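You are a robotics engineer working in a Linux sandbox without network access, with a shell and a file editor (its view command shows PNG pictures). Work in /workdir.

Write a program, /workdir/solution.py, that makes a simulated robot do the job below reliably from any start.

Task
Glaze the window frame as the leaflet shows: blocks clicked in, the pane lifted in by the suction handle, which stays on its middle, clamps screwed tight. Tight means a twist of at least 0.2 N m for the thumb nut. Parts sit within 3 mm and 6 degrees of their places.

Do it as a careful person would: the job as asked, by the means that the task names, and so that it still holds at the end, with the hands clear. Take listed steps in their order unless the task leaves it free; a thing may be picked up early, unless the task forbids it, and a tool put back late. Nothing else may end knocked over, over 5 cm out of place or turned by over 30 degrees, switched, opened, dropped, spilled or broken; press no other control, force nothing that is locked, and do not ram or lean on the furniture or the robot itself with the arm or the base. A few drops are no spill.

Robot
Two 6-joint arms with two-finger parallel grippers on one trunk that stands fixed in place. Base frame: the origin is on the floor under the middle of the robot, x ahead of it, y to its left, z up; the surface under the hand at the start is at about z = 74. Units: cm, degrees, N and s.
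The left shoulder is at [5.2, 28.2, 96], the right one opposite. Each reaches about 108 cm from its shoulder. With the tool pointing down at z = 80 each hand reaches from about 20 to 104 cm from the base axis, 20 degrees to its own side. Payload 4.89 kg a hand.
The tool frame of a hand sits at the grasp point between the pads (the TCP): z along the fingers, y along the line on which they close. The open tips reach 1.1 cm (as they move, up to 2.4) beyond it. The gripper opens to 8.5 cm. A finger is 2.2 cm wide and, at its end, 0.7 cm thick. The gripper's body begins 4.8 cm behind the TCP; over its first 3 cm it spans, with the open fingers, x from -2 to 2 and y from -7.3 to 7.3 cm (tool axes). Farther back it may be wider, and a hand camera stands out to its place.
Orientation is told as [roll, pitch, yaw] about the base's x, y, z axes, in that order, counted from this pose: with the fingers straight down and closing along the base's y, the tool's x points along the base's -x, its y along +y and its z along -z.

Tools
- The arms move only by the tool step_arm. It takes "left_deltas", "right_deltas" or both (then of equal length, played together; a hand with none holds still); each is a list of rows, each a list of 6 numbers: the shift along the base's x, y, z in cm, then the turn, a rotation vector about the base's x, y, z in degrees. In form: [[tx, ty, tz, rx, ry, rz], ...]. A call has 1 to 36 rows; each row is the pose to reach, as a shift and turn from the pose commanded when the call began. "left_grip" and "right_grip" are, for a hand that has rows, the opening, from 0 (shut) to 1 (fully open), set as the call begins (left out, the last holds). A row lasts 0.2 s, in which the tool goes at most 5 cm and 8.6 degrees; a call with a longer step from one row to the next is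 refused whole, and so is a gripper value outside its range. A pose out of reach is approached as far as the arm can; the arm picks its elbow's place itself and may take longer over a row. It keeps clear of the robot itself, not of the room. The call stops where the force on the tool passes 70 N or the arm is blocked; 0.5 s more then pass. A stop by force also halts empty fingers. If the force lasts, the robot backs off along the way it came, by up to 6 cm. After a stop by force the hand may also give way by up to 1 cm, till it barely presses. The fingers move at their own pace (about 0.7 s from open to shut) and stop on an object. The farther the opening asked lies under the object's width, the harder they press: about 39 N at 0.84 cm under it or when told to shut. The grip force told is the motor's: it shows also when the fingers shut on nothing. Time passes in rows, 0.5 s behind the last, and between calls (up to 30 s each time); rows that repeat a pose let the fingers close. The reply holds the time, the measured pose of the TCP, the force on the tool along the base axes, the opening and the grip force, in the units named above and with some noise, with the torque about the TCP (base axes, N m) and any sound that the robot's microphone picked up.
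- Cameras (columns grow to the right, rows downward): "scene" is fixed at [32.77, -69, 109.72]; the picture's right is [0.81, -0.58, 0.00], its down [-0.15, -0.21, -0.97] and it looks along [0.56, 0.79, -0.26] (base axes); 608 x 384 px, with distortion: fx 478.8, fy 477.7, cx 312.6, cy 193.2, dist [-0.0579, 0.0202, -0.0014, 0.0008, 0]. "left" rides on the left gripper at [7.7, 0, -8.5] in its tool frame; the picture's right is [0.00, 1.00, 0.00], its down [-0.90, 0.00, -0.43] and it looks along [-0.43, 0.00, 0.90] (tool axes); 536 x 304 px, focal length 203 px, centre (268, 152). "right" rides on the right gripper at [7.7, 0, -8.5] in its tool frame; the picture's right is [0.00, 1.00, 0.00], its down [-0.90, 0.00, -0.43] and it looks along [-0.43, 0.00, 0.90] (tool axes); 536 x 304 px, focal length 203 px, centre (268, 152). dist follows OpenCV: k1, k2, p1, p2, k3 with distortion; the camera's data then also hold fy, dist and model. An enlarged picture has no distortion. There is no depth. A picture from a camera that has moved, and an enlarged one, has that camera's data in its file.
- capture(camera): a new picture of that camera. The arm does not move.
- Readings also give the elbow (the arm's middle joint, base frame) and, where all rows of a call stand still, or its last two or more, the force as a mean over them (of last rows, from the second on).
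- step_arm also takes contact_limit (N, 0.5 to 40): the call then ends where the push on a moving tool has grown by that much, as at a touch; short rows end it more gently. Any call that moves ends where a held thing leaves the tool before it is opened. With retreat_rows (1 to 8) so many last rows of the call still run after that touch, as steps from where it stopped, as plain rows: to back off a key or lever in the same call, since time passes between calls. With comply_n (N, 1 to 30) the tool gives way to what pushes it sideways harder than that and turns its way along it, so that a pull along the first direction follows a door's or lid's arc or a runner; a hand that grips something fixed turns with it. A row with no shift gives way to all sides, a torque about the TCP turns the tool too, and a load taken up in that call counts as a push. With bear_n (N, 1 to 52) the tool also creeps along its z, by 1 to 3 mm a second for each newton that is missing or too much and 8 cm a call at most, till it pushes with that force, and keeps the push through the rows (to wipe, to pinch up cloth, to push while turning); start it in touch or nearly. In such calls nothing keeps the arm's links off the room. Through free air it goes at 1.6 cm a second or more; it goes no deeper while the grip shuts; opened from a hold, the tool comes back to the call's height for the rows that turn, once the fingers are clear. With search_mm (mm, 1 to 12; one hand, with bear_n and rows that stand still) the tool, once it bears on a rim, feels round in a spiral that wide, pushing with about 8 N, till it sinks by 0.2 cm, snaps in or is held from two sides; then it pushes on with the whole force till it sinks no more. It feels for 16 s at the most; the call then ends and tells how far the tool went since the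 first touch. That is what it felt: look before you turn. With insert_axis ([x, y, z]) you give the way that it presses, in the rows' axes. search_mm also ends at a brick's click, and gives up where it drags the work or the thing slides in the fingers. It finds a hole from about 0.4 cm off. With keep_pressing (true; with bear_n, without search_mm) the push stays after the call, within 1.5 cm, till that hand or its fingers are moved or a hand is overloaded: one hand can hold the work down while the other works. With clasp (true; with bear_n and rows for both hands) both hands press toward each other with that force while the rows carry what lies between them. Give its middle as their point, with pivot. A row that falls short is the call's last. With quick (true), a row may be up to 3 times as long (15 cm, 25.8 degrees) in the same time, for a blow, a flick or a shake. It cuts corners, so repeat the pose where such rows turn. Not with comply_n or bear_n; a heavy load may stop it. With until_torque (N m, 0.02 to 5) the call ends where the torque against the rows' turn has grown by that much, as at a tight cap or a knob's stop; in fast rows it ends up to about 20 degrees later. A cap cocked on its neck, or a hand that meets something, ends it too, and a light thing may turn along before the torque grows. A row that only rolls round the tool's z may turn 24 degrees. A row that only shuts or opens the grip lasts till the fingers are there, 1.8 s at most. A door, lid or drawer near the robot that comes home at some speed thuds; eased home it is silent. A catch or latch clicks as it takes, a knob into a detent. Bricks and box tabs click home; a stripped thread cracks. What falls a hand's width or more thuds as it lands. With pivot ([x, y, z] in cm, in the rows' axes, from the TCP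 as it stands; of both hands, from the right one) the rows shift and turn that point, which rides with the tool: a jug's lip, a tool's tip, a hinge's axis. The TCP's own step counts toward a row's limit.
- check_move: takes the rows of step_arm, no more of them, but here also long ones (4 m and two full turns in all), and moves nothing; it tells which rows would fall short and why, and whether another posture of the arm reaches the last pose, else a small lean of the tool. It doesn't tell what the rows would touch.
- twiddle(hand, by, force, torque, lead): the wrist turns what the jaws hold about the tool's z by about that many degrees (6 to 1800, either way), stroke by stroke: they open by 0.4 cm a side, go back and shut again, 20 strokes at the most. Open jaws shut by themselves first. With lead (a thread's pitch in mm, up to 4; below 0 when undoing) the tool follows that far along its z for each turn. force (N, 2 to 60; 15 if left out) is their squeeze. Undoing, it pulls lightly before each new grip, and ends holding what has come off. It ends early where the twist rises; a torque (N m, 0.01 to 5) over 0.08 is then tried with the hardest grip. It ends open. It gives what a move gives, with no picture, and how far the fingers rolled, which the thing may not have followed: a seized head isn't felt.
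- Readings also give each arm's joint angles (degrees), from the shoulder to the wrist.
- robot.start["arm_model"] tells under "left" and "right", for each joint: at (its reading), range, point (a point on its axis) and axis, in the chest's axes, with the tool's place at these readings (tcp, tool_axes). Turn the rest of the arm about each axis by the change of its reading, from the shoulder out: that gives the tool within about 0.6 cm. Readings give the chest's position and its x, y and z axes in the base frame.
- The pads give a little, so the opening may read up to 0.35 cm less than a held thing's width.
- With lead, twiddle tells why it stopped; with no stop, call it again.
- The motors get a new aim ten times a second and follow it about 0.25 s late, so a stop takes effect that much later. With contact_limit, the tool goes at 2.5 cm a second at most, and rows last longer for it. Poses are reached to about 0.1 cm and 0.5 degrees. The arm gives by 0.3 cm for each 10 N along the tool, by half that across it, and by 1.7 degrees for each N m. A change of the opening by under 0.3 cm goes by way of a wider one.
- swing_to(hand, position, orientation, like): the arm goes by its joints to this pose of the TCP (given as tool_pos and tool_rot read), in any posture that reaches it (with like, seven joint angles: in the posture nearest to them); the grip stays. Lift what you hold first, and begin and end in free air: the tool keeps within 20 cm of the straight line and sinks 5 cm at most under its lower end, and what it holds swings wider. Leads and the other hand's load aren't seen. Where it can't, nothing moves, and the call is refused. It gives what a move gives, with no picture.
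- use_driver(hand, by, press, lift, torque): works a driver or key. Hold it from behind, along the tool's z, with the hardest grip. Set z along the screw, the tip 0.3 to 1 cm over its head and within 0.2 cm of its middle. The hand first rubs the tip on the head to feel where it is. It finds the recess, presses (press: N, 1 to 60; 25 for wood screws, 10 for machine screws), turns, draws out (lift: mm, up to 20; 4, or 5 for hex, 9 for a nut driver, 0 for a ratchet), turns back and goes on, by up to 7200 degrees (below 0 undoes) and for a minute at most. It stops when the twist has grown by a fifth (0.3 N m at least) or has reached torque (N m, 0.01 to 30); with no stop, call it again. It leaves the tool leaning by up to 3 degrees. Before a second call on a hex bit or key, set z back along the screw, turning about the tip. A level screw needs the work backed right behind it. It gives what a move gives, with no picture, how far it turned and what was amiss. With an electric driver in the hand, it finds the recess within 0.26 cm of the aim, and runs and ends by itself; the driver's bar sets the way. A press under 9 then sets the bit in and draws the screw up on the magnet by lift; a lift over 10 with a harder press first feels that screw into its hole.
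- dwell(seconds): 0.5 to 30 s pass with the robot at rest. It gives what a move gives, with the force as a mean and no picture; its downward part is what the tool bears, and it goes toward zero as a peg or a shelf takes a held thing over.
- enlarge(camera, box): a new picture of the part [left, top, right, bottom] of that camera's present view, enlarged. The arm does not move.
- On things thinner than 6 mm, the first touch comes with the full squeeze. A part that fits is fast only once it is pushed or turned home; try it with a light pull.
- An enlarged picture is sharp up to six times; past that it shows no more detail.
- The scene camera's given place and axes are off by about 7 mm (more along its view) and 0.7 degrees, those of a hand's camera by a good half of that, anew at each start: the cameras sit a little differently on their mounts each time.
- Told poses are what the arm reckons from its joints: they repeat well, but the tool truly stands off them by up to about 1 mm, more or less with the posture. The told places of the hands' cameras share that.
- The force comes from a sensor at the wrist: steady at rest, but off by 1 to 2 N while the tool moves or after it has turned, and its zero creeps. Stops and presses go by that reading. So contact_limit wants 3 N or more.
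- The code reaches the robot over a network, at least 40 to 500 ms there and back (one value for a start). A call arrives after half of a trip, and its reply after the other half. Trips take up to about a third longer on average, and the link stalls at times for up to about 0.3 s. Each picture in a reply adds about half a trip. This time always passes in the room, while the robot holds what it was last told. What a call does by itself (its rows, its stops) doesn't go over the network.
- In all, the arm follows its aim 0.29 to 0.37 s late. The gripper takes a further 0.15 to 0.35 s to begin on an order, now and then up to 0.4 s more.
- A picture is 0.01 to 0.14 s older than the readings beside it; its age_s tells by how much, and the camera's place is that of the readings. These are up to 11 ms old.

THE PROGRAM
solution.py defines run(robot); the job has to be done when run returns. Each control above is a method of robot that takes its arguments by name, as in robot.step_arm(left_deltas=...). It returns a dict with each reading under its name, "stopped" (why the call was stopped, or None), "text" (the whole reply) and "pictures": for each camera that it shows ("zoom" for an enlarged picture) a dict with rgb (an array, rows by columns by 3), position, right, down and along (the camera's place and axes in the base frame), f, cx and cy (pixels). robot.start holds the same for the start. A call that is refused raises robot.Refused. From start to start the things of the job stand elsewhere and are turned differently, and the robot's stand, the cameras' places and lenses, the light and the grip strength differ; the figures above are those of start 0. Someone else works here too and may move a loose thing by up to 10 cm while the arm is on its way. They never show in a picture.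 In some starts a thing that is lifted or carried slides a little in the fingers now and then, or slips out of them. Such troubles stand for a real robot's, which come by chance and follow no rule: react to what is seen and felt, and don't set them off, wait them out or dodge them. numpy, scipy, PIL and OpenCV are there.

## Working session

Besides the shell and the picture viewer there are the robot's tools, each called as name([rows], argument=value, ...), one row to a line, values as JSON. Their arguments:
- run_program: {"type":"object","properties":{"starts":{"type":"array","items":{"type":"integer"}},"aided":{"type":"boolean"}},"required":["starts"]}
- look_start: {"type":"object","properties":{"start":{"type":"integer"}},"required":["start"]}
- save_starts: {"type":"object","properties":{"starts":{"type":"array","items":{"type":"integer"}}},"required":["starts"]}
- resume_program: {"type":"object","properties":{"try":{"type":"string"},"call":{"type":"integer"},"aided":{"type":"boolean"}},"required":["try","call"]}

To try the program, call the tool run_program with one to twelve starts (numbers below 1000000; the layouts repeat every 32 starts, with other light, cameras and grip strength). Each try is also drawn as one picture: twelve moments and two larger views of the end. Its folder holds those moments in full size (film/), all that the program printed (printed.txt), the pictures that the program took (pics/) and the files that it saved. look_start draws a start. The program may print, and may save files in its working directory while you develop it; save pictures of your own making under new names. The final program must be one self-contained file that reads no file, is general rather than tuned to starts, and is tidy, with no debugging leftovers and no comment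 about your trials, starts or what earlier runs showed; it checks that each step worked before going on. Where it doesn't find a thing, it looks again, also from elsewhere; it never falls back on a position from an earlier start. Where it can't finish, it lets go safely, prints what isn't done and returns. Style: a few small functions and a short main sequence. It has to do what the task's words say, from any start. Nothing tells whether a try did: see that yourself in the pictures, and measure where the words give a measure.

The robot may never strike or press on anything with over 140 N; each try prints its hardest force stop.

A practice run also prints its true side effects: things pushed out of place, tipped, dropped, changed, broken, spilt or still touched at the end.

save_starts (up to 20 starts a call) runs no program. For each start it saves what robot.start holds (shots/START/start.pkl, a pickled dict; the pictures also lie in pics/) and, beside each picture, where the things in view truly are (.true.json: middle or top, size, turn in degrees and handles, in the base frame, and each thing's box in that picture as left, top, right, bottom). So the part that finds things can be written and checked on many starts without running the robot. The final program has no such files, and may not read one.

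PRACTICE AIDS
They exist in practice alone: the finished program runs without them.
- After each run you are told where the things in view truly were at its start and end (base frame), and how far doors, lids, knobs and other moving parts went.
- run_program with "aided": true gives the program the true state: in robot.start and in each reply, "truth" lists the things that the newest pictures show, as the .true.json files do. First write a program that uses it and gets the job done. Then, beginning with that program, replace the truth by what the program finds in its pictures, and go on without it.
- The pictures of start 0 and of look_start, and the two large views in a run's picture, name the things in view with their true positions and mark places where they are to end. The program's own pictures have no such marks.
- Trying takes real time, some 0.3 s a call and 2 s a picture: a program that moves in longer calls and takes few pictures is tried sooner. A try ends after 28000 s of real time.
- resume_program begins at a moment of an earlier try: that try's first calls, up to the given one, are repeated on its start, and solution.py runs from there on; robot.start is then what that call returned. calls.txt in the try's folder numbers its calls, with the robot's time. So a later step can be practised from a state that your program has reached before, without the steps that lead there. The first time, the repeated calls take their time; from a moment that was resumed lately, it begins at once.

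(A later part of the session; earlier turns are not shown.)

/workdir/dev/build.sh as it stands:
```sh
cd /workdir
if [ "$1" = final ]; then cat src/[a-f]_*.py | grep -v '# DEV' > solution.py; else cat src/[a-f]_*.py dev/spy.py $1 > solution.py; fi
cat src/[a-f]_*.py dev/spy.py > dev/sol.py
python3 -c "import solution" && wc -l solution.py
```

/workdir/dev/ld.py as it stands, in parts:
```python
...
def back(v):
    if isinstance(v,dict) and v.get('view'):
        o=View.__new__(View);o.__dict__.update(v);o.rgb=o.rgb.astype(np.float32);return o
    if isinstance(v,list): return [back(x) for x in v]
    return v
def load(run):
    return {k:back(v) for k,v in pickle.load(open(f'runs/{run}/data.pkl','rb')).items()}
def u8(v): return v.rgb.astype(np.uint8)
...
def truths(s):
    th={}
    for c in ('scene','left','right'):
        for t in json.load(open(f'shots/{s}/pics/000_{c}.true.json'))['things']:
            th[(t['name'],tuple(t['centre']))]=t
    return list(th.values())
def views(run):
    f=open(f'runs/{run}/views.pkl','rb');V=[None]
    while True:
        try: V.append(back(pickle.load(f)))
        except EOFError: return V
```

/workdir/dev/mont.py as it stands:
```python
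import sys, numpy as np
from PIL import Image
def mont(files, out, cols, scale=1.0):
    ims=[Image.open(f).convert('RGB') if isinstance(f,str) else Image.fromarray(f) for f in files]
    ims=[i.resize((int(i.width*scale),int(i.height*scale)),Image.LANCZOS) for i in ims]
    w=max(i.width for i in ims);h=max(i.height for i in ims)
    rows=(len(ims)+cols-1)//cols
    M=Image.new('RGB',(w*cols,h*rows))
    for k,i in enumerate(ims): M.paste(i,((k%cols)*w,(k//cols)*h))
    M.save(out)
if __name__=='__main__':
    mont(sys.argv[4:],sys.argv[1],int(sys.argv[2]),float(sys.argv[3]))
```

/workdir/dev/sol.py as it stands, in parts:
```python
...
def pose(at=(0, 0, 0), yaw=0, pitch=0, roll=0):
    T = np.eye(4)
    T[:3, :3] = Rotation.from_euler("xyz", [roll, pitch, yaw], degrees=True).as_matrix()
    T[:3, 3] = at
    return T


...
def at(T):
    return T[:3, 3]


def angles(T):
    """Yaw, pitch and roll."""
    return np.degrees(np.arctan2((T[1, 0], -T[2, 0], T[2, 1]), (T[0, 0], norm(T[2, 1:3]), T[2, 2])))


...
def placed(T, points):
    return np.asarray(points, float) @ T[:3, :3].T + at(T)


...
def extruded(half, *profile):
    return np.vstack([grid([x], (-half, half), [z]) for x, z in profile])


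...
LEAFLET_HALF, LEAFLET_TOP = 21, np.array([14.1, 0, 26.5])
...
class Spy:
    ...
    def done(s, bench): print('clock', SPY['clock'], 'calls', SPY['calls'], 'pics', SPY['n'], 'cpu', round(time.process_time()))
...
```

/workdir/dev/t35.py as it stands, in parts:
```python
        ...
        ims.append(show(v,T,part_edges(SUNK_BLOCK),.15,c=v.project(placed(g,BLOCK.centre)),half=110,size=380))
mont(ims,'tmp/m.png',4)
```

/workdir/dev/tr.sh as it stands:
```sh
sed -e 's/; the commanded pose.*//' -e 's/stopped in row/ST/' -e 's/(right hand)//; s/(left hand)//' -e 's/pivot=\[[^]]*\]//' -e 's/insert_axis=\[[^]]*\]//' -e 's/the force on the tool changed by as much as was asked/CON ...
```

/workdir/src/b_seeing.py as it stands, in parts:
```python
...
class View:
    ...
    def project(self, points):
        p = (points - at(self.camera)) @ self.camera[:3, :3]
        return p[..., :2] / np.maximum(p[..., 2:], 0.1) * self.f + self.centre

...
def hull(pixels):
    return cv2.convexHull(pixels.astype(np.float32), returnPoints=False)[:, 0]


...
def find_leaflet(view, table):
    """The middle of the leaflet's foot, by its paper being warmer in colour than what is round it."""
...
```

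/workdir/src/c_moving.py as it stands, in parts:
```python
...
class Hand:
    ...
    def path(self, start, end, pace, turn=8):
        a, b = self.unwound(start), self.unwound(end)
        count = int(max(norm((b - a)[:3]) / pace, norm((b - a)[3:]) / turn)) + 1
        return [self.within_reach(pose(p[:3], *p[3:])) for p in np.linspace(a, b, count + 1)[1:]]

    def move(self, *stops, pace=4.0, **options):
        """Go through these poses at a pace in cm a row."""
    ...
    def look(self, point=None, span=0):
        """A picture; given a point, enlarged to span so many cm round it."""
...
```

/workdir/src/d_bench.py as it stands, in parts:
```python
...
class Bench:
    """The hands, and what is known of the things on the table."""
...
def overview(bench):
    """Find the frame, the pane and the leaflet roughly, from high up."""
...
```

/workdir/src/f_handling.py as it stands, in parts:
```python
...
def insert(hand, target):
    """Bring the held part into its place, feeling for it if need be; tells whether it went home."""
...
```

```bash
cd /workdir && sh dev/tr.sh 030_start194 | grep -vE "  res |\]   \. " | grep -B12 -A70 RETRY | cut -c1-190; echo;  sh dev/tr.sh 030_start194 | grep -A1 "identify glass" | head -14 | cut -c1-170; sh dev/tr.sh 030_start206 | grep -v "  res " | grep -B32 RETRY | cut -c1-230
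```

```text
[293s c154 p57] identify glass clamp 1.0 2.89 [ 89.25 -33.52  74.02] [142.98  -0.     0.  ]
[293s c154 p57]   TRUTH ident glass clamp est-true [-0.03  0.01  0.02] dyaw -0.02 tilt est/true 0.0 0 [90.3,-34.3,74.6]
[293s c154 p57] hover [ 0.02 -0.01  0.    0.    0.   -0.1 ]
[307s c159 p58] load [-0.26 -0.02 -0.   -0.09  3.8  -0.18] 0.9
[307s c159 p58]   TRUTH load glass clamp est-true [ 0.16 -0.02  0.25] dyaw 0.01 tilt est/true 3.7 3 [94.0,-3.0,82.7]
[310s c161 p58] press glass clamp [-0.69 -0.25  2.35  0.03 -0.1   0.04]
[330s c163 p58] press glass clamp [-0.66 -0.29  2.17  0.33 -0.2  -0.2 ]
[332s c165 p59] load [ 0.13  0.02 -0.14 -0.13  4.01  0.14] 0.74
[332s c165 p59]   TRUTH load glass clamp est-true [ 0.02 -0.07 -0.  ] dyaw -0.12 tilt est/true 3.91 5 [93.0,-3.4,82.8]
[338s c167 p59] press glass clamp [-2.46 -1.08  0.44 -0.16  0.39 -0.03]
[340s c170 p60] sits glass clamp [-0.08 -0.    0.    0.    0.    0.07] 0.29 free [-0.08 -0.    0.03  0.17  0.33  0.07]
[340s c170 p60]   TRUTH final glass clamp est-true [ 2.44  1.08 -0.28] dyaw -1.01 tilt est/true 0.0 6 [91.5,-4.1,80.0]
[340s c170 p60] RETRY the glass clamp is not seen at its place
[348s c175 p62] identify glass clamp 1.0 2.69 [92.65 -4.21 79.64] [ 0.83 -5.47  0.45]
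[348s c175 p62]   TRUTH ident glass clamp est-true [-0.18 -0.13  0.11] dyaw -0.17 tilt est/true 5.49 6 [91.5,-4.1,80.0]
[348s c176 p63] identify thumb nut 0.85 2.8 [ 67.86 -15.33  74.02] [ 8.06 -0.    0.  ]
[348s c176 p63]   TRUTH ident thumb nut est-true [-0.04 -0.03  0.02] dyaw 0.06 tilt est/true 0.0 0 [67.9,-15.3,74.8]
[348s c177 p64] identify thumb nut 0.77 2.69 [ 74.83 -23.27  74.02] [12.45 -0.    0.  ]
[348s c177 p64]   TRUTH ident thumb nut est-true [ 0.03 -0.07  0.02] dyaw 0.45 tilt est/true 0.0 0 [74.8,-23.2,74.8]
[348s c178 p65] identify thumb nut 0.92 2.88 [ 78.89 -37.55  74.02] [ 0.3 -0.   0. ]
[348s c178 p65]   TRUTH ident thumb nut est-true [-0.01 -0.05  0.02] dyaw 0.3 tilt est/true 0.0 0 [78.9,-37.5,74.8]
[348s c179 p66] identify thumb nut 0.91 2.86 [ 84.44 -47.22  74.02] [ 3.98 -0.    0.  ]
[348s c179 p66]   TRUTH ident thumb nut est-true [-0.06  0.08  0.02] dyaw -0.02 tilt est/true 0.0 0 [84.5,-47.3,74.8]
[355s c182 p68] identify glass clamp 1.0 2.79 [ 93.99 -22.4   74.02] [129.57  -0.     0.  ]
[355s c182 p68]   TRUTH ident glass clamp est-true [0.1  0.02 0.02] dyaw 0.57 tilt est/true 0.0 0 [94.7,-23.4,74.6]
[389s c200 p76] PLAN glass clamp right [92.65 -4.21 79.64] [  0.7  -20.47   0.48] [95.22 -3.02 79.12] [ -0.01 -15.     0.  ] fitting_plan tilts 5.49 0.0
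[394s c202 p77] identify glass clamp 1.0 2.87 [92.79 -4.09 79.64] [ 0.64 -5.47  0.45]
[394s c202 p77]   TRUTH ident glass clamp est-true [-0.04 -0.01  0.11] dyaw -0.36 tilt est/true 5.49 6 [91.5,-4.1,80.0]
[394s c202 p77] hover [ 0.14  0.11  0.    0.    0.   -0.19]
[402s c207 p78] load [ 0.06  0.07 -0.19 -0.3  -0.86  0.01] 1.0
[402s c207 p78]   TRUTH load glass clamp est-true [ 0.09  0.01 -0.01] dyaw -0.01 tilt est/true 0.87 1 [94.0,-3.0,82.9]
[409s c209 p78] press glass clamp [ 0.01  0.02 -0.01 -0.1  -0.16 -0.  ]
[412s c212 p79] sits glass clamp [-0.03  0.03  0.    0.    0.   -0.05] 0.96 free [-0.08  0.03  0.04 -0.06  0.55 -0.08]
[412s c212 p79]   TRUTH final glass clamp est-true [ 0.04 -0.02  0.02] dyaw -0.01 tilt est/true 0.0 0 [93.9,-3.0,79.7]
[412s c212 p79] PLAN glass clamp right [ 93.99 -22.4   74.02] [-50.43  -0.     0.  ] [75.82  5.58 79.12] [-0.01 -0.    0.  ] fitting_plan tilts 0.0 0.0
[415s c214 p80] identify glass clamp 1.0 2.92 [ 93.89 -22.4   74.02] [129.34  -0.     0.  ]
[415s c214 p80]   TRUTH ident glass clamp est-true [-0.    0.01  0.02] dyaw 0.34 tilt est/true 0.0 0 [94.7,-23.4,74.6]
[415s c214 p80] hover [-0.1   0.    0.    0.    0.   -0.23]
[427s c219 p81] load [ 0.05  0.06  0.    0.16 -0.34  0.1 ] 1.0
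[427s c219 p81]   TRUTH load glass clamp est-true [-0.04 -0.   -0.03] dyaw -0.19 tilt est/true 0.28 0 [77.2,5.6,83.0]
[433s c221 p81] press glass clamp [-0.   -0.02  0.07  0.16 -0.04  0.22]
[436s c224 p82] sits glass clamp [-0.03 -0.04  0.    0.    0.    0.31] 0.89 free [-0.08 -0.03  0.05  0.01 -0.42  0.26]
[436s c224 p82]   TRUTH final glass clamp est-true [ 0.   -0.02  0.02] dyaw -0.01 tilt est/true 0.0 0 [77.1,5.6,79.7]
[439s c227 p84] identify thumb nut 0.89 2.84 [ 67.86 -15.34  74.02] [ 2.08 -0.    0.  ]
[439s c227 p84]   TRUTH ident thumb nut est-true [-0.04 -0.04  0.02] dyaw 0.08 tilt est/true 0.0 0 [67.9,-15.3,74.8]
[439s c228 p85] identify thumb nut 0.79 2.7 [ 74.82 -23.25  74.02] [12.42 -0.    0.  ]
[439s c228 p85]   TRUTH ident thumb nut est-true [ 0.02 -0.05  0.02] dyaw 0.42 tilt est/true 0.0 0 [74.8,-23.2,74.8]
[439s c229 p86] identify thumb nut 0.93 2.89 [ 78.87 -37.53  74.02] [ 1.73 -0.    0.  ]
[439s c229 p86]   TRUTH ident thumb nut est-true [-0.03 -0.03  0.02] dyaw -0.27 tilt est/true 0.0 0 [78.9,-37.5,74.8]
[439s c230 p87] identify thumb nut 0.89 2.83 [ 84.42 -47.2   74.02] [ 3.69 -0.    0.  ]
[439s c230 p87]   TRUTH ident thumb nut est-true [-0.08  0.1   0.02] dyaw -0.31 tilt est/true 0.0 0 [84.5,-47.3,74.8]
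[439s c231 p88] identify thumb nut 0 0

[56s c35 p17] identify glass clamp 0.98 2.8 [ 89.23 -33.51  74.02] [143.07  -0.     0.  ]
[56s c35 p17]   TRUTH ident glass clamp est-true [-0.05  0.03  0.02] dyaw 0.07 tilt est/true 0.0 0 [90.3,-34.3,74.6]
--
[67s c43 p24] identify glass clamp 1.0 2.79 [ 93.95 -22.41  74.02] [129.56  -0.     0.  ]
[67s c43 p24]   TRUTH ident glass clamp est-true [0.07 0.   0.02] dyaw 0.56 tilt est/true 0.0 0 [94.7,-23.4,74.6]
[67s c44 p25] identify glass clamp 0.91 2.58 [104.86 -31.38  74.02] [-16.83  -0.     0.  ]
[67s c44 p25]   TRUTH ident glass clamp est-true [ 0.04 -0.    0.02] dyaw 0.17 tilt est/true 0.0 0 [103.6,-31.0,74.6]
--
[268s c142 p54] identify glass clamp 1.0 2.85 [104.9  -31.41  74.02] [-16.84  -0.     0.  ]
[268s c142 p54]   TRUTH ident glass clamp est-true [ 0.07 -0.04  0.02] dyaw 0.16 tilt est/true 0.0 0 [103.6,-31.0,74.6]
--
[293s c154 p57] identify glass clamp 1.0 2.89 [ 89.25 -33.52  74.02] [142.98  -0.     0.  ]
[293s c154 p57]   TRUTH ident glass clamp est-true [-0.03  0.01  0.02] dyaw -0.02 tilt est/true 0.0 0 [90.3,-34.3,74.6]
--
[284s c127 p48]   TRUTH ident glass clamp est-true [-0.13 -0.17  0.02] dyaw 0.42 tilt est/true 0.0 0 [74.1,-41.5,74.6]
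[284s c127 p48] hover [ 0.   -0.14  0.    0.    0.    0.24]
[289s c128 p48]   . r [74.14,-42.01,77.1] [-0.1,-15.0,-90.5] F [0.2,0.1,-0.1] T [-0.05,0.02,0.01] w 3.67 0.0 contact_limit=8 n=3 
[290s c129 p48]   . r [74.13,-42.02,77.09] [-0.1,-15.0,-90.5] F [0.5,0.3,-0.2] T [-0.08,0.07,-0.01] w 2.21 36.1 n=1 right_grip=0.0 
[292s c130 p48]   . r [74.15,-42.03,79.09] [0.0,-15.0,-90.5] F [0.2,0.4,-0.3] T [-0.07,0.01,-0.03] w 2.21 36.0 n=4 
[299s c131 p48]   . r [89.4,5.67,85.44] [0.0,-15.1,-0.1] F [1.6,-2.2,-3.9] T [0.26,0.08,0.01] w 2.21 36.2 n=26 
[299s c132 p49] load [ 0.07 -0.06 -0.01  0.13 -4.03 -0.34] 1.0
[299s c132 p49]   TRUTH load glass clamp est-true [ 0.06 -0.14  0.03] dyaw -0.4 tilt est/true 4.14 3 [88.8,5.7,82.8]
[301s c133 p49]   . r [89.11,5.34,84.97] [-0.3,-11.0,0.5] F [1.9,-2.2,-3.6] T [0.28,0.17,-0.01] w 2.21 35.5 n=2 
[304s c134 p49]   . r [89.1,5.35,84.46] [-0.3,-11.0,0.5] F [-0.1,0.4,0.0] T [-0.07,-0.03,0.0] w 2.21 36.2 contact_limit=6 n=24 ST 8 : CONTACT
[304s c134 p49] press glass clamp [-0.48 -0.35  2.16 -0.09 -0.04  0.09]
[322s c135 p49]   . r [89.17,5.55,84.46] [0.0,-11.1,-0.4] F [0.4,-0.6,6.0] T [0.01,-0.12,0.0] w 2.21 35.9 bear_n=6 search_mm=4  n=3 right hand out of reach,approached as far as the arm can: row 3 (row 3: joint 3 at its end (1 is a
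[324s c136 p49]   . r [89.13,5.53,84.46] [-0.2,-11.4,0.5] F [-0.7,-0.2,1.4] T [0.02,-0.07,0.01] w 2.21 36.0 contact_limit=6 n=20 ST 5 : CONTACT
[324s c136 p49] press glass clamp [-0.43 -0.17  2.16  0.01 -0.43  0.11]
[326s c137 p49]   . r [88.97,5.33,85.57] [-0.1,-10.6,0.5] F [-0.3,0.2,-0.4] T [-0.03,-0.02,-0.01] w 2.21 35.7 n=6 
[326s c138 p50] load [-0.05  0.03 -0.   -0.05  0.11  0.01] 1.0
[326s c138 p50]   TRUTH load glass clamp est-true [-0.02 -0.06  0.08] dyaw 0.18 tilt est/true 0.48 1 [88.2,5.3,82.9]
[328s c139 p50]   . r [89.16,5.43,84.91] [-0.3,-11.2,0.0] F [-0.1,0.2,0.1] T [-0.04,-0.01,-0.01] w 2.21 35.7 n=3 
[331s c140 p50]   . r [89.14,5.4,84.49] [-0.3,-11.3,0.0] F [-0.2,0.0,0.5] T [0.02,0.02,0.01] w 2.21 36.1 contact_limit=6 n=23 ST 7 : CONTACT
[331s c140 p50] press glass clamp [-0.48 -0.28  2.18 -0.14 -0.22 -0.41]
[349s c141 p50]   . r [89.2,5.56,84.48] [-0.1,-11.1,-0.4] F [0.3,0.4,4.0] T [0.04,-0.07,0.01] w 2.21 36.9 bear_n=6 search_mm=4  n=3 right hand out of reach,approached as far as the arm can: row 3 (row 3: joint 3 at its end (1 is a
[350s c142 p50]   . r [89.09,5.48,84.48] [-0.1,-11.2,0.2] F [0.3,0.0,1.8] T [0.04,0.03,-0.01] w 2.21 35.6 contact_limit=6 n=20 ST 4 : CONTACT
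[350s c142 p50] press glass clamp [-0.53 -0.19  2.17  0.06 -0.12 -0.17]
[353s c143 p50]   . r [88.96,5.31,85.49] [-0.4,-10.8,0.2] F [-0.1,0.5,0.0] T [-0.07,-0.01,-0.01] w 2.21 35.5 n=6 
[353s c144 p51] load [ 0.01 -0.01  0.01 -0.03 -0.27 -0.05] 1.0
[353s c144 p51]   TRUTH load glass clamp est-true [-0.02 -0.1   0.  ] dyaw -0.24 tilt est/true 0.26 1 [88.2,5.3,82.9]
[356s c145 p51]   . r [89.06,5.38,84.92] [0.3,-10.9,0.6] F [0.2,-0.1,-0.2] T [0.02,0.04,0.0] w 2.21 36.1 n=3 
[358s c146 p51]   . r [89.08,5.37,84.48] [0.3,-10.9,0.6] F [-0.6,-0.1,0.6] T [0.01,-0.05,0.01] w 2.21 35.9 contact_limit=6 n=23 ST 8 : CONTACT
[358s c146 p51] press glass clamp [-0.55 -0.28  2.17  0.42 -0.09  0.24]
[376s c147 p51]   . r [89.0,5.46,84.48] [-0.1,-11.0,-0.2] F [-0.6,-0.8,5.1] T [0.01,-0.09,0.0] w 2.21 36.2 bear_n=6 search_mm=4  n=3 right hand out of reach,approached as far as the arm can: row 3 (row 3: joint 3 at its end (1 is 
[378s c148 p51]   . r [89.02,5.49,84.47] [-0.2,-11.4,0.3] F [-0.2,-0.2,1.1] T [0.0,-0.04,-0.01] w 2.21 36.0 contact_limit=6 n=20 ST 4 : CONTACT
[378s c148 p51] press glass clamp [-0.58 -0.2   2.17 -0.06 -0.6  -0.15]
[378s c148 p51] RETRY the glass clamp did not go home
```

```bash
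cd /workdir && cat > dev/t37.py <<'E'
import sys;sys.path.insert(0,'dev')
from ld import *
V=views('030_start194')
L=find_leaflet(V[1],np.array([85.5,0,74.]));print(at(L),angles(L))
ims=[]
for i,v in enumerate(V):
    if v and v.f<260 and (i==1 or i>82):
        im=u8(v).copy()
        P=v.project(placed(L,extruded(LEAFLET_HALF,(0,0),LEAFLET_TOP[::2])))
        cv2.polylines(im,[np.int32(P[hull(P)])],True,(0,255,0));cv2.circle(im,tuple(np.int32(v.project(np.array([106.8,-13.8,74.6])))),20,(255,255,0))
        cv2.putText(im,str(i),(5,20),0,.7,(255,255,0),2);ims.append(im)
mont(ims[:9],'tmp/m.png',3)
E
python3 dev/t37.py
```

```text
[102.4  10.6  74. ] [12.5 -0.   0. ]
```

View /workdir/tmp/m.png

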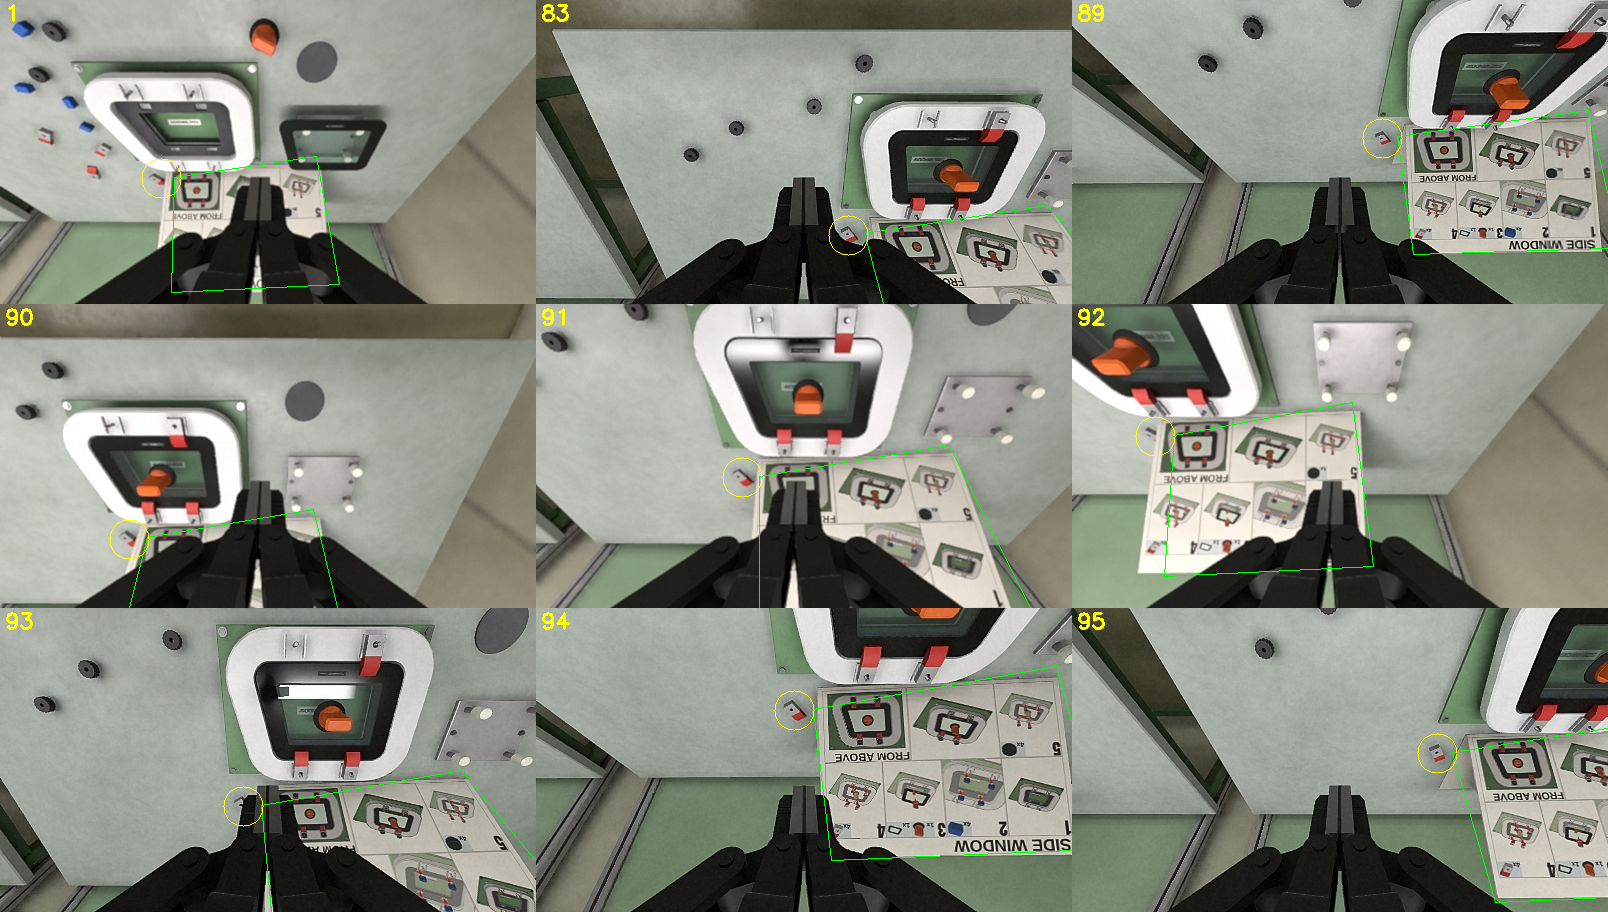

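```bash
cd /workdir && ls shots | tr '\n' ' '; cat > dev/t38.py <<'E'
import sys;sys.path.insert(0,'dev')
from ld import *
def leaf(s):
    th=truths(s%32);t=[t for t in th if t['name']=='leaflet'][0];p=[t for t in th if 'pane' in t['name']][0]
    return np.array(t['centre']),t['yaw']+90,np.array(p['centre'])-(4,31.3,4.7)
if __name__=='__main__':
  for r in sorted(glob.glob('runs/030_*')+glob.glob('runs/029_*')):
    s=int(r.split('start')[1]);c,y,f=leaf(s);v=back(pickle.load(open(r+'/views.pkl','rb')))
    L=find_leaflet(v,f);print(s,c-f,y,'err',placed(L,LEAFLET_TOP/2)-c,angles(L)[0]-y)
E
python3 dev/t38.py
cat > dev/x_leaf.py <<'E'
def run(robot):
    robot = Spy(robot); bench = Bench(robot); overview(bench)
    for p in (-45, -60):
        bench.left.move(pose(at(bench.frame) + (-12, 10, 28), 0, p), quick=True); bench.left.look()
    robot.done(bench)
E
sh dev/build.sh dev/x_leaf.py
```

```text
0 1 10 11 12 13 14 15 2 3 4 5 6 7 8 9 1265 solution.pyTraceback (most recent call last):
  File "/workdir/dev/t38.py", line 8, in <module>
    s=int(r.split('start')[1]);c,y,f=leaf(s);v=back(pickle.load(open(r+'/views.pkl','rb')))
                                     ~~~~^^^
  File "/workdir/dev/t38.py", line 4, in leaf
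    th=truths(s%32);t=[t for t in th if t['name']=='leaflet'][0];p=[t for t in th if 'pane' in t['name']][0]
                      ~~~~~~~~~~~~~~~~~~~~~~~~~~~~~~~~~~~~~~~^^^
IndexError: list index out of range
```

run_program(starts=[192,193,194,195,196,197,198,199], aided=true)

```text
start 192: the program ran to its end; ended at 8 s after 7 calls; force stops 0; side effects: none; picture: runs/031_start192/film.png
truly, at the start (base frame, cm): black-edged pane middle [84.5, 41.3, 78.7], turned -90.0 degrees; suction handle middle [68.4, 34.8, 76.9], turned 173.0 degrees; glass clamp middle [91.8, -17.5, 74.6], turned 155.0 degrees; glass clamp middle [78.6, -20.2, 74.6], turned -83.0 degrees; glass clamp middle [101.4, -15.8, 74.6], turned 76.0 degrees; glass clamp middle [99.4, -25.0, 74.6], turned -61.0 degrees; setting block middle [78.9, -9.6, 74.8], turned -10.0 degrees; thumb nut middle [92.7, -31.7, 74.8], turned -56.0 degrees; setting block middle [63.8, 0.1, 74.8], turned -22.0 degrees; thumb nut middle [87.8, -24.2, 74.8], turned -86.0 degrees; setting block middle [73.9, -12.4, 74.8], turned -62.0 degrees; thumb nut middle [62.0, -11.8, 74.8], turned 69.0 degrees; setting block middle [86.7, -14.9, 74.8], turned 145.0 degrees; thumb nut middle [78.1, -31.6, 74.8], turned 63.0 degrees
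truly, at the end (base frame, cm): black-edged pane middle [84.5, 41.3, 78.7], turned -90.0 degrees; suction handle middle [68.4, 34.8, 76.9], turned 173.0 degrees; glass clamp middle [91.8, -17.5, 74.6], turned 155.0 degrees; glass clamp middle [78.6, -20.2, 74.6], turned -83.0 degrees; glass clamp middle [101.4, -15.8, 74.6], turned 76.0 degrees; glass clamp middle [99.4, -25.0, 74.6], turned -61.0 degrees; setting block middle [78.9, -9.6, 74.8], turned -10.0 degrees; thumb nut middle [92.7, -31.7, 74.8], turned -56.0 degrees; setting block middle [63.8, 0.1, 74.8], turned -22.0 degrees; thumb nut middle [87.8, -24.2, 74.8], turned -86.0 degrees; setting block middle [73.9, -12.4, 74.8], turned -62.0 degrees; thumb nut middle [62.0, -11.8, 74.8], turned 69.0 degrees; setting block middle [86.7, -14.9, 74.8], turned 145.0 degrees; thumb nut middle [78.1, -31.6, 74.8], turned 63.0 degrees
clock 7.3 calls 7 pics 3 cpu 2

start 193: the program ran to its end; ended at 8 s after 7 calls; force stops 0; side effects: none; picture: runs/031_start193/film.png
truly, at the start (base frame, cm): black-edged pane middle [84.5, 31.3, 78.7], turned -90.0 degrees; suction handle middle [64.2, 28.1, 76.9], turned -115.0 degrees; glass clamp middle [92.2, -23.1, 74.6], turned -130.0 degrees; glass clamp middle [84.4, -28.9, 74.6], turned 65.0 degrees; glass clamp middle [83.9, -38.5, 74.6], turned 115.0 degrees; glass clamp middle [91.0, -45.3, 74.6], turned -22.0 degrees; setting block middle [71.6, -19.1, 74.8], turned 145.0 degrees; thumb nut middle [85.6, -20.5, 74.8], turned -93.0 degrees; setting block middle [62.7, -13.2, 74.8], turned -111.0 degrees; thumb nut middle [64.0, -24.4, 74.8], turned 17.0 degrees; setting block middle [75.8, -22.0, 74.8], turned -15.0 degrees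; thumb nut middle [69.9, -52.5, 74.8], turned 45.0 degrees; setting block middle [69.8, -33.3, 74.8], turned -134.0 degrees; thumb nut middle [72.3, -38.6, 74.8], turned -120.0 degrees
truly, at the end (base frame, cm): black-edged pane middle [84.5, 31.3, 78.7], turned -90.0 degrees; suction handle middle [64.2, 28.1, 76.9], turned -115.0 degrees; glass clamp middle [92.2, -23.1, 74.6], turned -130.0 degrees; glass clamp middle [84.4, -28.9, 74.6], turned 65.0 degrees; glass clamp middle [83.9, -38.5, 74.6], turned 115.0 degrees; glass clamp middle [91.0, -45.3, 74.6], turned -22.0 degrees; setting block middle [71.6, -19.1, 74.8], turned 145.0 degrees; thumb nut middle [85.6, -20.5, 74.8], turned -93.0 degrees; setting block middle [62.7, -13.2, 74.8], turned -111.0 degrees; thumb nut middle [64.0, -24.4, 74.8], turned 17.0 degrees; setting block middle [75.8, -22.0, 74.8], turned -15.0 degrees; thumb nut middle [69.9, -52.5, 74.8], turned 45.0 degrees; setting block middle [69.8, -33.3, 74.8], turned -134.0 degrees; thumb nut middle [72.3, -38.6, 74.8], turned -120.0 degrees
clock 8.1 calls 7 pics 3 cpu 2

start 194: the program ran to its end; ended at 7 s after 7 calls; force stops 0; side effects: none; picture: runs/031_start194/film.png
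truly, at the start (base frame, cm): black-edged pane middle [89.5, 31.3, 78.7], turned -90.0 degrees; suction handle middle [68.6, 17.7, 76.6], turned 63.0 degrees; glass clamp middle [106.8, -13.8, 74.6], turned -56.0 degrees; glass clamp middle [90.3, -34.3, 74.6], turned -127.0 degrees; glass clamp middle [94.7, -23.4, 74.6], turned -141.0 degrees; glass clamp middle [103.6, -31.0, 74.6], turned 73.0 degrees; setting block middle [86.9, -22.3, 74.8], turned 49.0 degrees; thumb nut middle [74.8, -23.2, 74.8], turned 34.0 degrees; setting block middle [80.6, -21.7, 74.8], turned -2.0 degrees; thumb nut middle [78.9, -37.5, 74.8], turned -21.0 degrees; setting block middle [67.5, -20.0, 74.8], turned 120.0 degrees; thumb nut middle [67.9, -15.3, 74.8], turned 123.0 degrees; setting block middle [77.5, -28.3, 74.8], turned -101.0 degrees; thumb nut middle [84.5, -47.3, 74.8], turned 157.0 degrees
truly, at the end (base frame, cm): black-edged pane middle [89.5, 31.3, 78.7], turned -90.0 degrees; suction handle middle [68.6, 17.7, 76.6], turned 63.0 degrees; glass clamp middle [106.8, -13.8, 74.6], turned -56.0 degrees; glass clamp middle [90.3, -34.3, 74.6], turned -127.0 degrees; glass clamp middle [94.7, -23.4, 74.6], turned -141.0 degrees; glass clamp middle [103.6, -31.0, 74.6], turned 73.0 degrees; setting block middle [86.9, -22.3, 74.8], turned 49.0 degrees; thumb nut middle [74.8, -23.2, 74.8], turned 34.0 degrees; setting block middle [80.6, -21.7, 74.8], turned -2.0 degrees; thumb nut middle [78.9, -37.5, 74.8], turned -21.0 degrees; setting block middle [67.5, -20.0, 74.8], turned 120.0 degrees; thumb nut middle [67.9, -15.3, 74.8], turned 123.0 degrees; setting block middle [77.5, -28.3, 74.8], turned -101.0 degrees; thumb nut middle [84.5, -47.3, 74.8], turned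 157.0 degrees; leaflet middle [109.9, 11.9, 87.3], turned -88.0 degrees
clock 6.4 calls 7 pics 3 cpu 2

start 195: the program ran to its end; ended at 9 s after 7 calls; force stops 0; side effects: none; picture: runs/031_start195/film.png
truly, at the start (base frame, cm): black-edged pane middle [89.5, 26.3, 78.7], turned -90.0 degrees; suction handle middle [67.8, 14.8, 76.6], turned -98.0 degrees; glass clamp middle [99.0, -32.7, 74.6], turned 16.0 degrees; glass clamp middle [83.2, -47.6, 74.6], turned 91.0 degrees; glass clamp middle [106.4, -35.1, 74.6], turned 43.0 degrees; glass clamp middle [85.3, -59.3, 74.6], turned 31.0 degrees; setting block middle [88.5, -34.1, 74.8], turned 150.0 degrees; thumb nut middle [70.1, -31.9, 74.8], turned 123.0 degrees; setting block middle [81.0, -25.2, 74.8], turned 24.0 degrees; thumb nut middle [76.9, -50.0, 74.8], turned 108.0 degrees; setting block middle [83.2, -32.7, 74.8], turned 47.0 degrees; thumb nut middle [90.0, -47.8, 74.8], turned -133.0 degrees; setting block middle [85.4, -38.6, 74.8], turned -28.0 degrees; thumb nut middle [92.1, -26.1, 74.8], turned -11.0 degrees
truly, at the end (base frame, cm): black-edged pane middle [89.5, 26.3, 78.7], turned -90.0 degrees; suction handle middle [67.8, 14.8, 76.6], turned -98.0 degrees; glass clamp middle [99.0, -32.7, 74.6], turned 16.0 degrees; glass clamp middle [83.2, -47.6, 74.6], turned 91.0 degrees; glass clamp middle [106.4, -35.1, 74.6], turned 43.0 degrees; glass clamp middle [85.3, -59.3, 74.6], turned 31.0 degrees; setting block middle [88.5, -34.1, 74.8], turned 150.0 degrees; thumb nut middle [70.1, -31.9, 74.8], turned 123.0 degrees; setting block middle [81.0, -25.2, 74.8], turned 24.0 degrees; thumb nut middle [76.9, -50.0, 74.8], turned 108.0 degrees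; setting block middle [83.2, -32.7, 74.8], turned 47.0 degrees; thumb nut middle [90.0, -47.8, 74.8], turned -133.0 degrees; setting block middle [85.4, -38.6, 74.8], turned -28.0 degrees; thumb nut middle [92.1, -26.1, 74.8], turned -11.0 degrees
clock 8.9 calls 7 pics 3 cpu 2

start 196: the program ran to its end; ended at 8 s after 7 calls; force stops 0; side effects: none; picture: runs/031_start196/film.png
truly, at the start (base frame, cm): black-edged pane middle [84.5, 31.3, 78.7], turned -90.0 degrees; suction handle middle [62.9, 17.2, 76.6], turned -171.0 degrees; glass clamp middle [91.9, -21.3, 74.6], turned -124.0 degrees; glass clamp middle [85.0, -28.0, 74.6], turned 85.0 degrees; glass clamp middle [97.0, -29.9, 74.6], turned -74.0 degrees; glass clamp middle [83.6, -34.7, 74.6], turned 60.0 degrees; setting block middle [85.9, -22.7, 74.8], turned -85.0 degrees; thumb nut middle [58.9, -9.1, 74.8], turned 62.0 degrees; setting block middle [63.2, -14.5, 74.8], turned -123.0 degrees; thumb nut middle [62.1, -21.0, 74.8], turned 120.0 degrees; setting block middle [73.4, -25.5, 74.8], turned 111.0 degrees; thumb nut middle [77.8, -18.5, 74.8], turned 108.0 degrees; setting block middle [72.9, -20.7, 74.8], turned -116.0 degrees; thumb nut middle [100.8, -36.1, 74.8], turned 6.0 degrees
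truly, at the end (base frame, cm): black-edged pane middle [84.5, 31.3, 78.7], turned -90.0 degrees; suction handle middle [62.9, 17.2, 76.6], turned -171.0 degrees; glass clamp middle [91.9, -21.3, 74.6], turned -124.0 degrees; glass clamp middle [85.0, -28.0, 74.6], turned 85.0 degrees; glass clamp middle [97.0, -29.9, 74.6], turned -74.0 degrees; glass clamp middle [83.6, -34.7, 74.6], turned 60.0 degrees; setting block middle [85.9, -22.7, 74.8], turned -85.0 degrees; thumb nut middle [58.9, -9.1, 74.8], turned 62.0 degrees; setting block middle [63.2, -14.5, 74.8], turned -123.0 degrees; thumb nut middle [62.1, -21.0, 74.8], turned 120.0 degrees; setting block middle [73.4, -25.5, 74.8], turned 111.0 degrees; thumb nut middle [77.8, -18.5, 74.8], turned 108.0 degrees; setting block middle [72.9, -20.7, 74.8], turned -116.0 degrees; thumb nut middle [100.8, -36.1, 74.8], turned 6.0 degrees
clock 7.9 calls 7 pics 3 cpu 2

start 197: the program ran to its end; ended at 8 s after 7 calls; force stops 0; side effects: none; picture: runs/031_start197/film.png
truly, at the start (base frame, cm): black-edged pane middle [89.5, 41.3, 78.7], turned -90.0 degrees; suction handle middle [70.8, 32.6, 76.8], turned -84.0 degrees; glass clamp middle [95.6, -15.6, 74.6], turned 177.0 degrees; glass clamp middle [87.2, -12.1, 74.6], turned -79.0 degrees; glass clamp middle [97.0, -25.6, 74.6], turned -68.0 degrees; glass clamp middle [89.9, -24.2, 74.6], turned -40.0 degrees; setting block middle [80.9, -10.7, 74.8], turned 161.0 degrees; thumb nut middle [102.1, -6.7, 74.8], turned -56.0 degrees; setting block middle [68.0, 2.4, 74.8], turned -6.0 degrees; thumb nut middle [75.3, -34.5, 74.8], turned 72.0 degrees; setting block middle [70.0, -14.0, 74.8], turned -129.0 degrees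; thumb nut middle [81.3, -27.0, 74.8], turned 72.0 degrees; setting block middle [74.7, -19.2, 74.8], turned -119.0 degrees; thumb nut middle [66.7, -23.6, 74.8], turned -179.0 degrees
truly, at the end (base frame, cm): black-edged pane middle [89.5, 41.3, 78.7], turned -90.0 degrees; suction handle middle [70.8, 32.6, 76.8], turned -84.0 degrees; glass clamp middle [95.6, -15.6, 74.6], turned 177.0 degrees; glass clamp middle [87.2, -12.1, 74.6], turned -79.0 degrees; glass clamp middle [97.0, -25.6, 74.6], turned -68.0 degrees; glass clamp middle [89.9, -24.2, 74.6], turned -40.0 degrees; setting block middle [80.9, -10.7, 74.8], turned 161.0 degrees; thumb nut middle [102.1, -6.7, 74.8], turned -56.0 degrees; setting block middle [68.0, 2.4, 74.8], turned -6.0 degrees; thumb nut middle [75.3, -34.5, 74.8], turned 72.0 degrees; setting block middle [70.0, -14.0, 74.8], turned -129.0 degrees; thumb nut middle [81.3, -27.0, 74.8], turned 72.0 degrees; setting block middle [74.7, -19.2, 74.8], turned -119.0 degrees; thumb nut middle [66.7, -23.6, 74.8], turned -179.0 degrees
clock 7.4 calls 7 pics 3 cpu 2

start 198: the program ran to its end; ended at 9 s after 7 calls; force stops 0; side effects: none; picture: runs/031_start198/film.png
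truly, at the start (base frame, cm): black-edged pane middle [89.5, 21.3, 78.7], turned -90.0 degrees; suction handle middle [66.1, 6.3, 76.6], turned -176.0 degrees; glass clamp middle [100.7, -30.0, 74.6], turned 3.0 degrees; glass clamp middle [98.3, -39.0, 74.6], turned -34.0 degrees; glass clamp middle [83.7, -42.6, 74.6], turned 147.0 degrees; glass clamp middle [92.1, -51.1, 74.6], turned -78.0 degrees; setting block middle [84.6, -32.3, 74.8], turned 65.0 degrees; thumb nut middle [89.1, -35.2, 74.8], turned 23.0 degrees; setting block middle [68.4, -26.2, 74.8], turned 0.0 degrees; thumb nut middle [71.2, -50.8, 74.8], turned -41.0 degrees; setting block middle [71.1, -38.8, 74.8], turned -91.0 degrees; thumb nut middle [69.3, -30.4, 74.8], turned -26.0 degrees; setting block middle [76.7, -36.0, 74.8], turned -39.0 degrees; thumb nut middle [101.6, -56.5, 74.8], turned -152.0 degrees
truly, at the end (base frame, cm): black-edged pane middle [89.5, 21.3, 78.7], turned -90.0 degrees; suction handle middle [66.1, 6.3, 76.6], turned -176.0 degrees; glass clamp middle [100.7, -30.0, 74.6], turned 3.0 degrees; glass clamp middle [98.3, -39.0, 74.6], turned -34.0 degrees; glass clamp middle [83.7, -42.6, 74.6], turned 147.0 degrees; glass clamp middle [92.1, -51.1, 74.6], turned -78.0 degrees; setting block middle [84.6, -32.3, 74.8], turned 65.0 degrees; thumb nut middle [89.1, -35.2, 74.8], turned 23.0 degrees; setting block middle [68.4, -26.2, 74.8], turned 0.0 degrees; thumb nut middle [71.2, -50.8, 74.8], turned -41.0 degrees; setting block middle [71.1, -38.8, 74.8], turned -91.0 degrees; thumb nut middle [69.3, -30.4, 74.8], turned -26.0 degrees; setting block middle [76.7, -36.0, 74.8], turned -39.0 degrees; thumb nut middle [101.6, -56.5, 74.8], turned -152.0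 degrees
clock 8.2 calls 7 pics 3 cpu 2

start 199: the program ran to its end; ended at 7 s after 7 calls; force stops 0; side effects: none; picture: runs/031_start199/film.png
truly, at the start (base frame, cm): black-edged pane middle [84.5, 36.3, 78.7], turned -90.0 degrees; suction handle middle [63.9, 19.4, 76.6], turned -47.0 degrees; glass clamp middle [91.0, -17.2, 74.6], turned 94.0 degrees; glass clamp middle [93.8, -25.4, 74.6], turned 7.0 degrees; glass clamp middle [82.3, -23.0, 74.6], turned -120.0 degrees; glass clamp middle [92.1, -39.4, 74.6], turned -137.0 degrees; setting block middle [79.5, -16.6, 74.8], turned 116.0 degrees; thumb nut middle [71.9, -30.6, 74.8], turned 108.0 degrees; setting block middle [74.1, -13.9, 74.8], turned 128.0 degrees; thumb nut middle [76.3, -41.3, 74.8], turned -151.0 degrees; setting block middle [65.0, -25.0, 74.8], turned -109.0 degrees; thumb nut middle [63.3, -15.3, 74.8], turned 54.0 degrees; setting block middle [68.1, -16.3, 74.8], turned -110.0 degrees; thumb nut middle [65.8, -35.1, 74.8], turned 138.0 degrees
truly, at the end (base frame, cm): black-edged pane middle [84.5, 36.3, 78.7], turned -90.0 degrees; suction handle middle [63.9, 19.4, 76.6], turned -47.0 degrees; glass clamp middle [91.0, -17.2, 74.6], turned 94.0 degrees; glass clamp middle [93.8, -25.4, 74.6], turned 7.0 degrees; glass clamp middle [82.3, -23.0, 74.6], turned -120.0 degrees; glass clamp middle [92.1, -39.4, 74.6], turned -137.0 degrees; setting block middle [79.5, -16.6, 74.8], turned 116.0 degrees; thumb nut middle [71.9, -30.6, 74.8], turned 108.0 degrees; setting block middle [74.1, -13.9, 74.8], turned 128.0 degrees; thumb nut middle [76.3, -41.3, 74.8], turned -151.0 degrees; setting block middle [65.0, -25.0, 74.8], turned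 -109.0 degrees; thumb nut middle [63.3, -15.3, 74.8], turned 54.0 degrees; setting block middle [68.1, -16.3, 74.8], turned -110.0 degrees; thumb nut middle [65.8, -35.1, 74.8], turned 138.0 degrees
clock 7.0 calls 7 pics 3 cpu 2
```

```bash
cd /workdir && sh dev/build.sh final; cat > dev/t38.py <<'E'
import sys;sys.path.insert(0,'dev')
from ld import *
ims=[]
for r in sorted(glob.glob('runs/031_*')):
    s=int(r.split('start')[1]);f=np.array([t for t in truths(s%32) if 'pane' in t['name']][0]['centre'])-(4,31.3,4.7);V=views(r[5:])
    Ls=[find_leaflet(v,f) for v in V[1:]];print(s,*[np.r_[(at(L)-f)[:2],angles(L)[0]] for L in Ls])
    v=V[3];im=u8(v).copy()
    for L,c in zip(Ls[::2],((255,0,0),(0,255,0))):
        P=v.project(placed(L,extruded(LEAFLET_HALF,(0,0),LEAFLET_TOP[::2])));cv2.polylines(im,[np.int32(P[hull(P)])],True,c)
    ims.append(im)
mont(ims,'tmp/m.png',3)
E
python3 dev/t38.py
```

```text
1177 solution.py
192 [ 23.9  12.7 -10. ] [ 24.6  12.7 -10. ] [25.3 12.  -7.5]
193 [23.9 -6.2 12.5] [23.9 -6.2 12.5] [23.9 -5.5 12.5]
194 [16.9 10.6 12.5] [14.8 12.  -2.5] [14.1 12.  -2.5]
195 [19.7  8.5 10. ] [20.4  9.2  7.5] [20.4  8.5 10. ]
196 [19.7 -4.8  0. ] [19.7 -4.8  0. ] [19.7 -4.8  0. ]
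197 [19.7  9.9 -5. ] [19.7  9.9 -5. ] [19.7  9.9 -5. ]
198 [ 23.2  -6.2 -10. ] [ 23.2  -6.2 -10. ] [23.2 -6.9 -7.5]
199 [27.4  6.4 -5. ] [27.4  6.4 -2.5] [28.1  6.4 -5. ]
```

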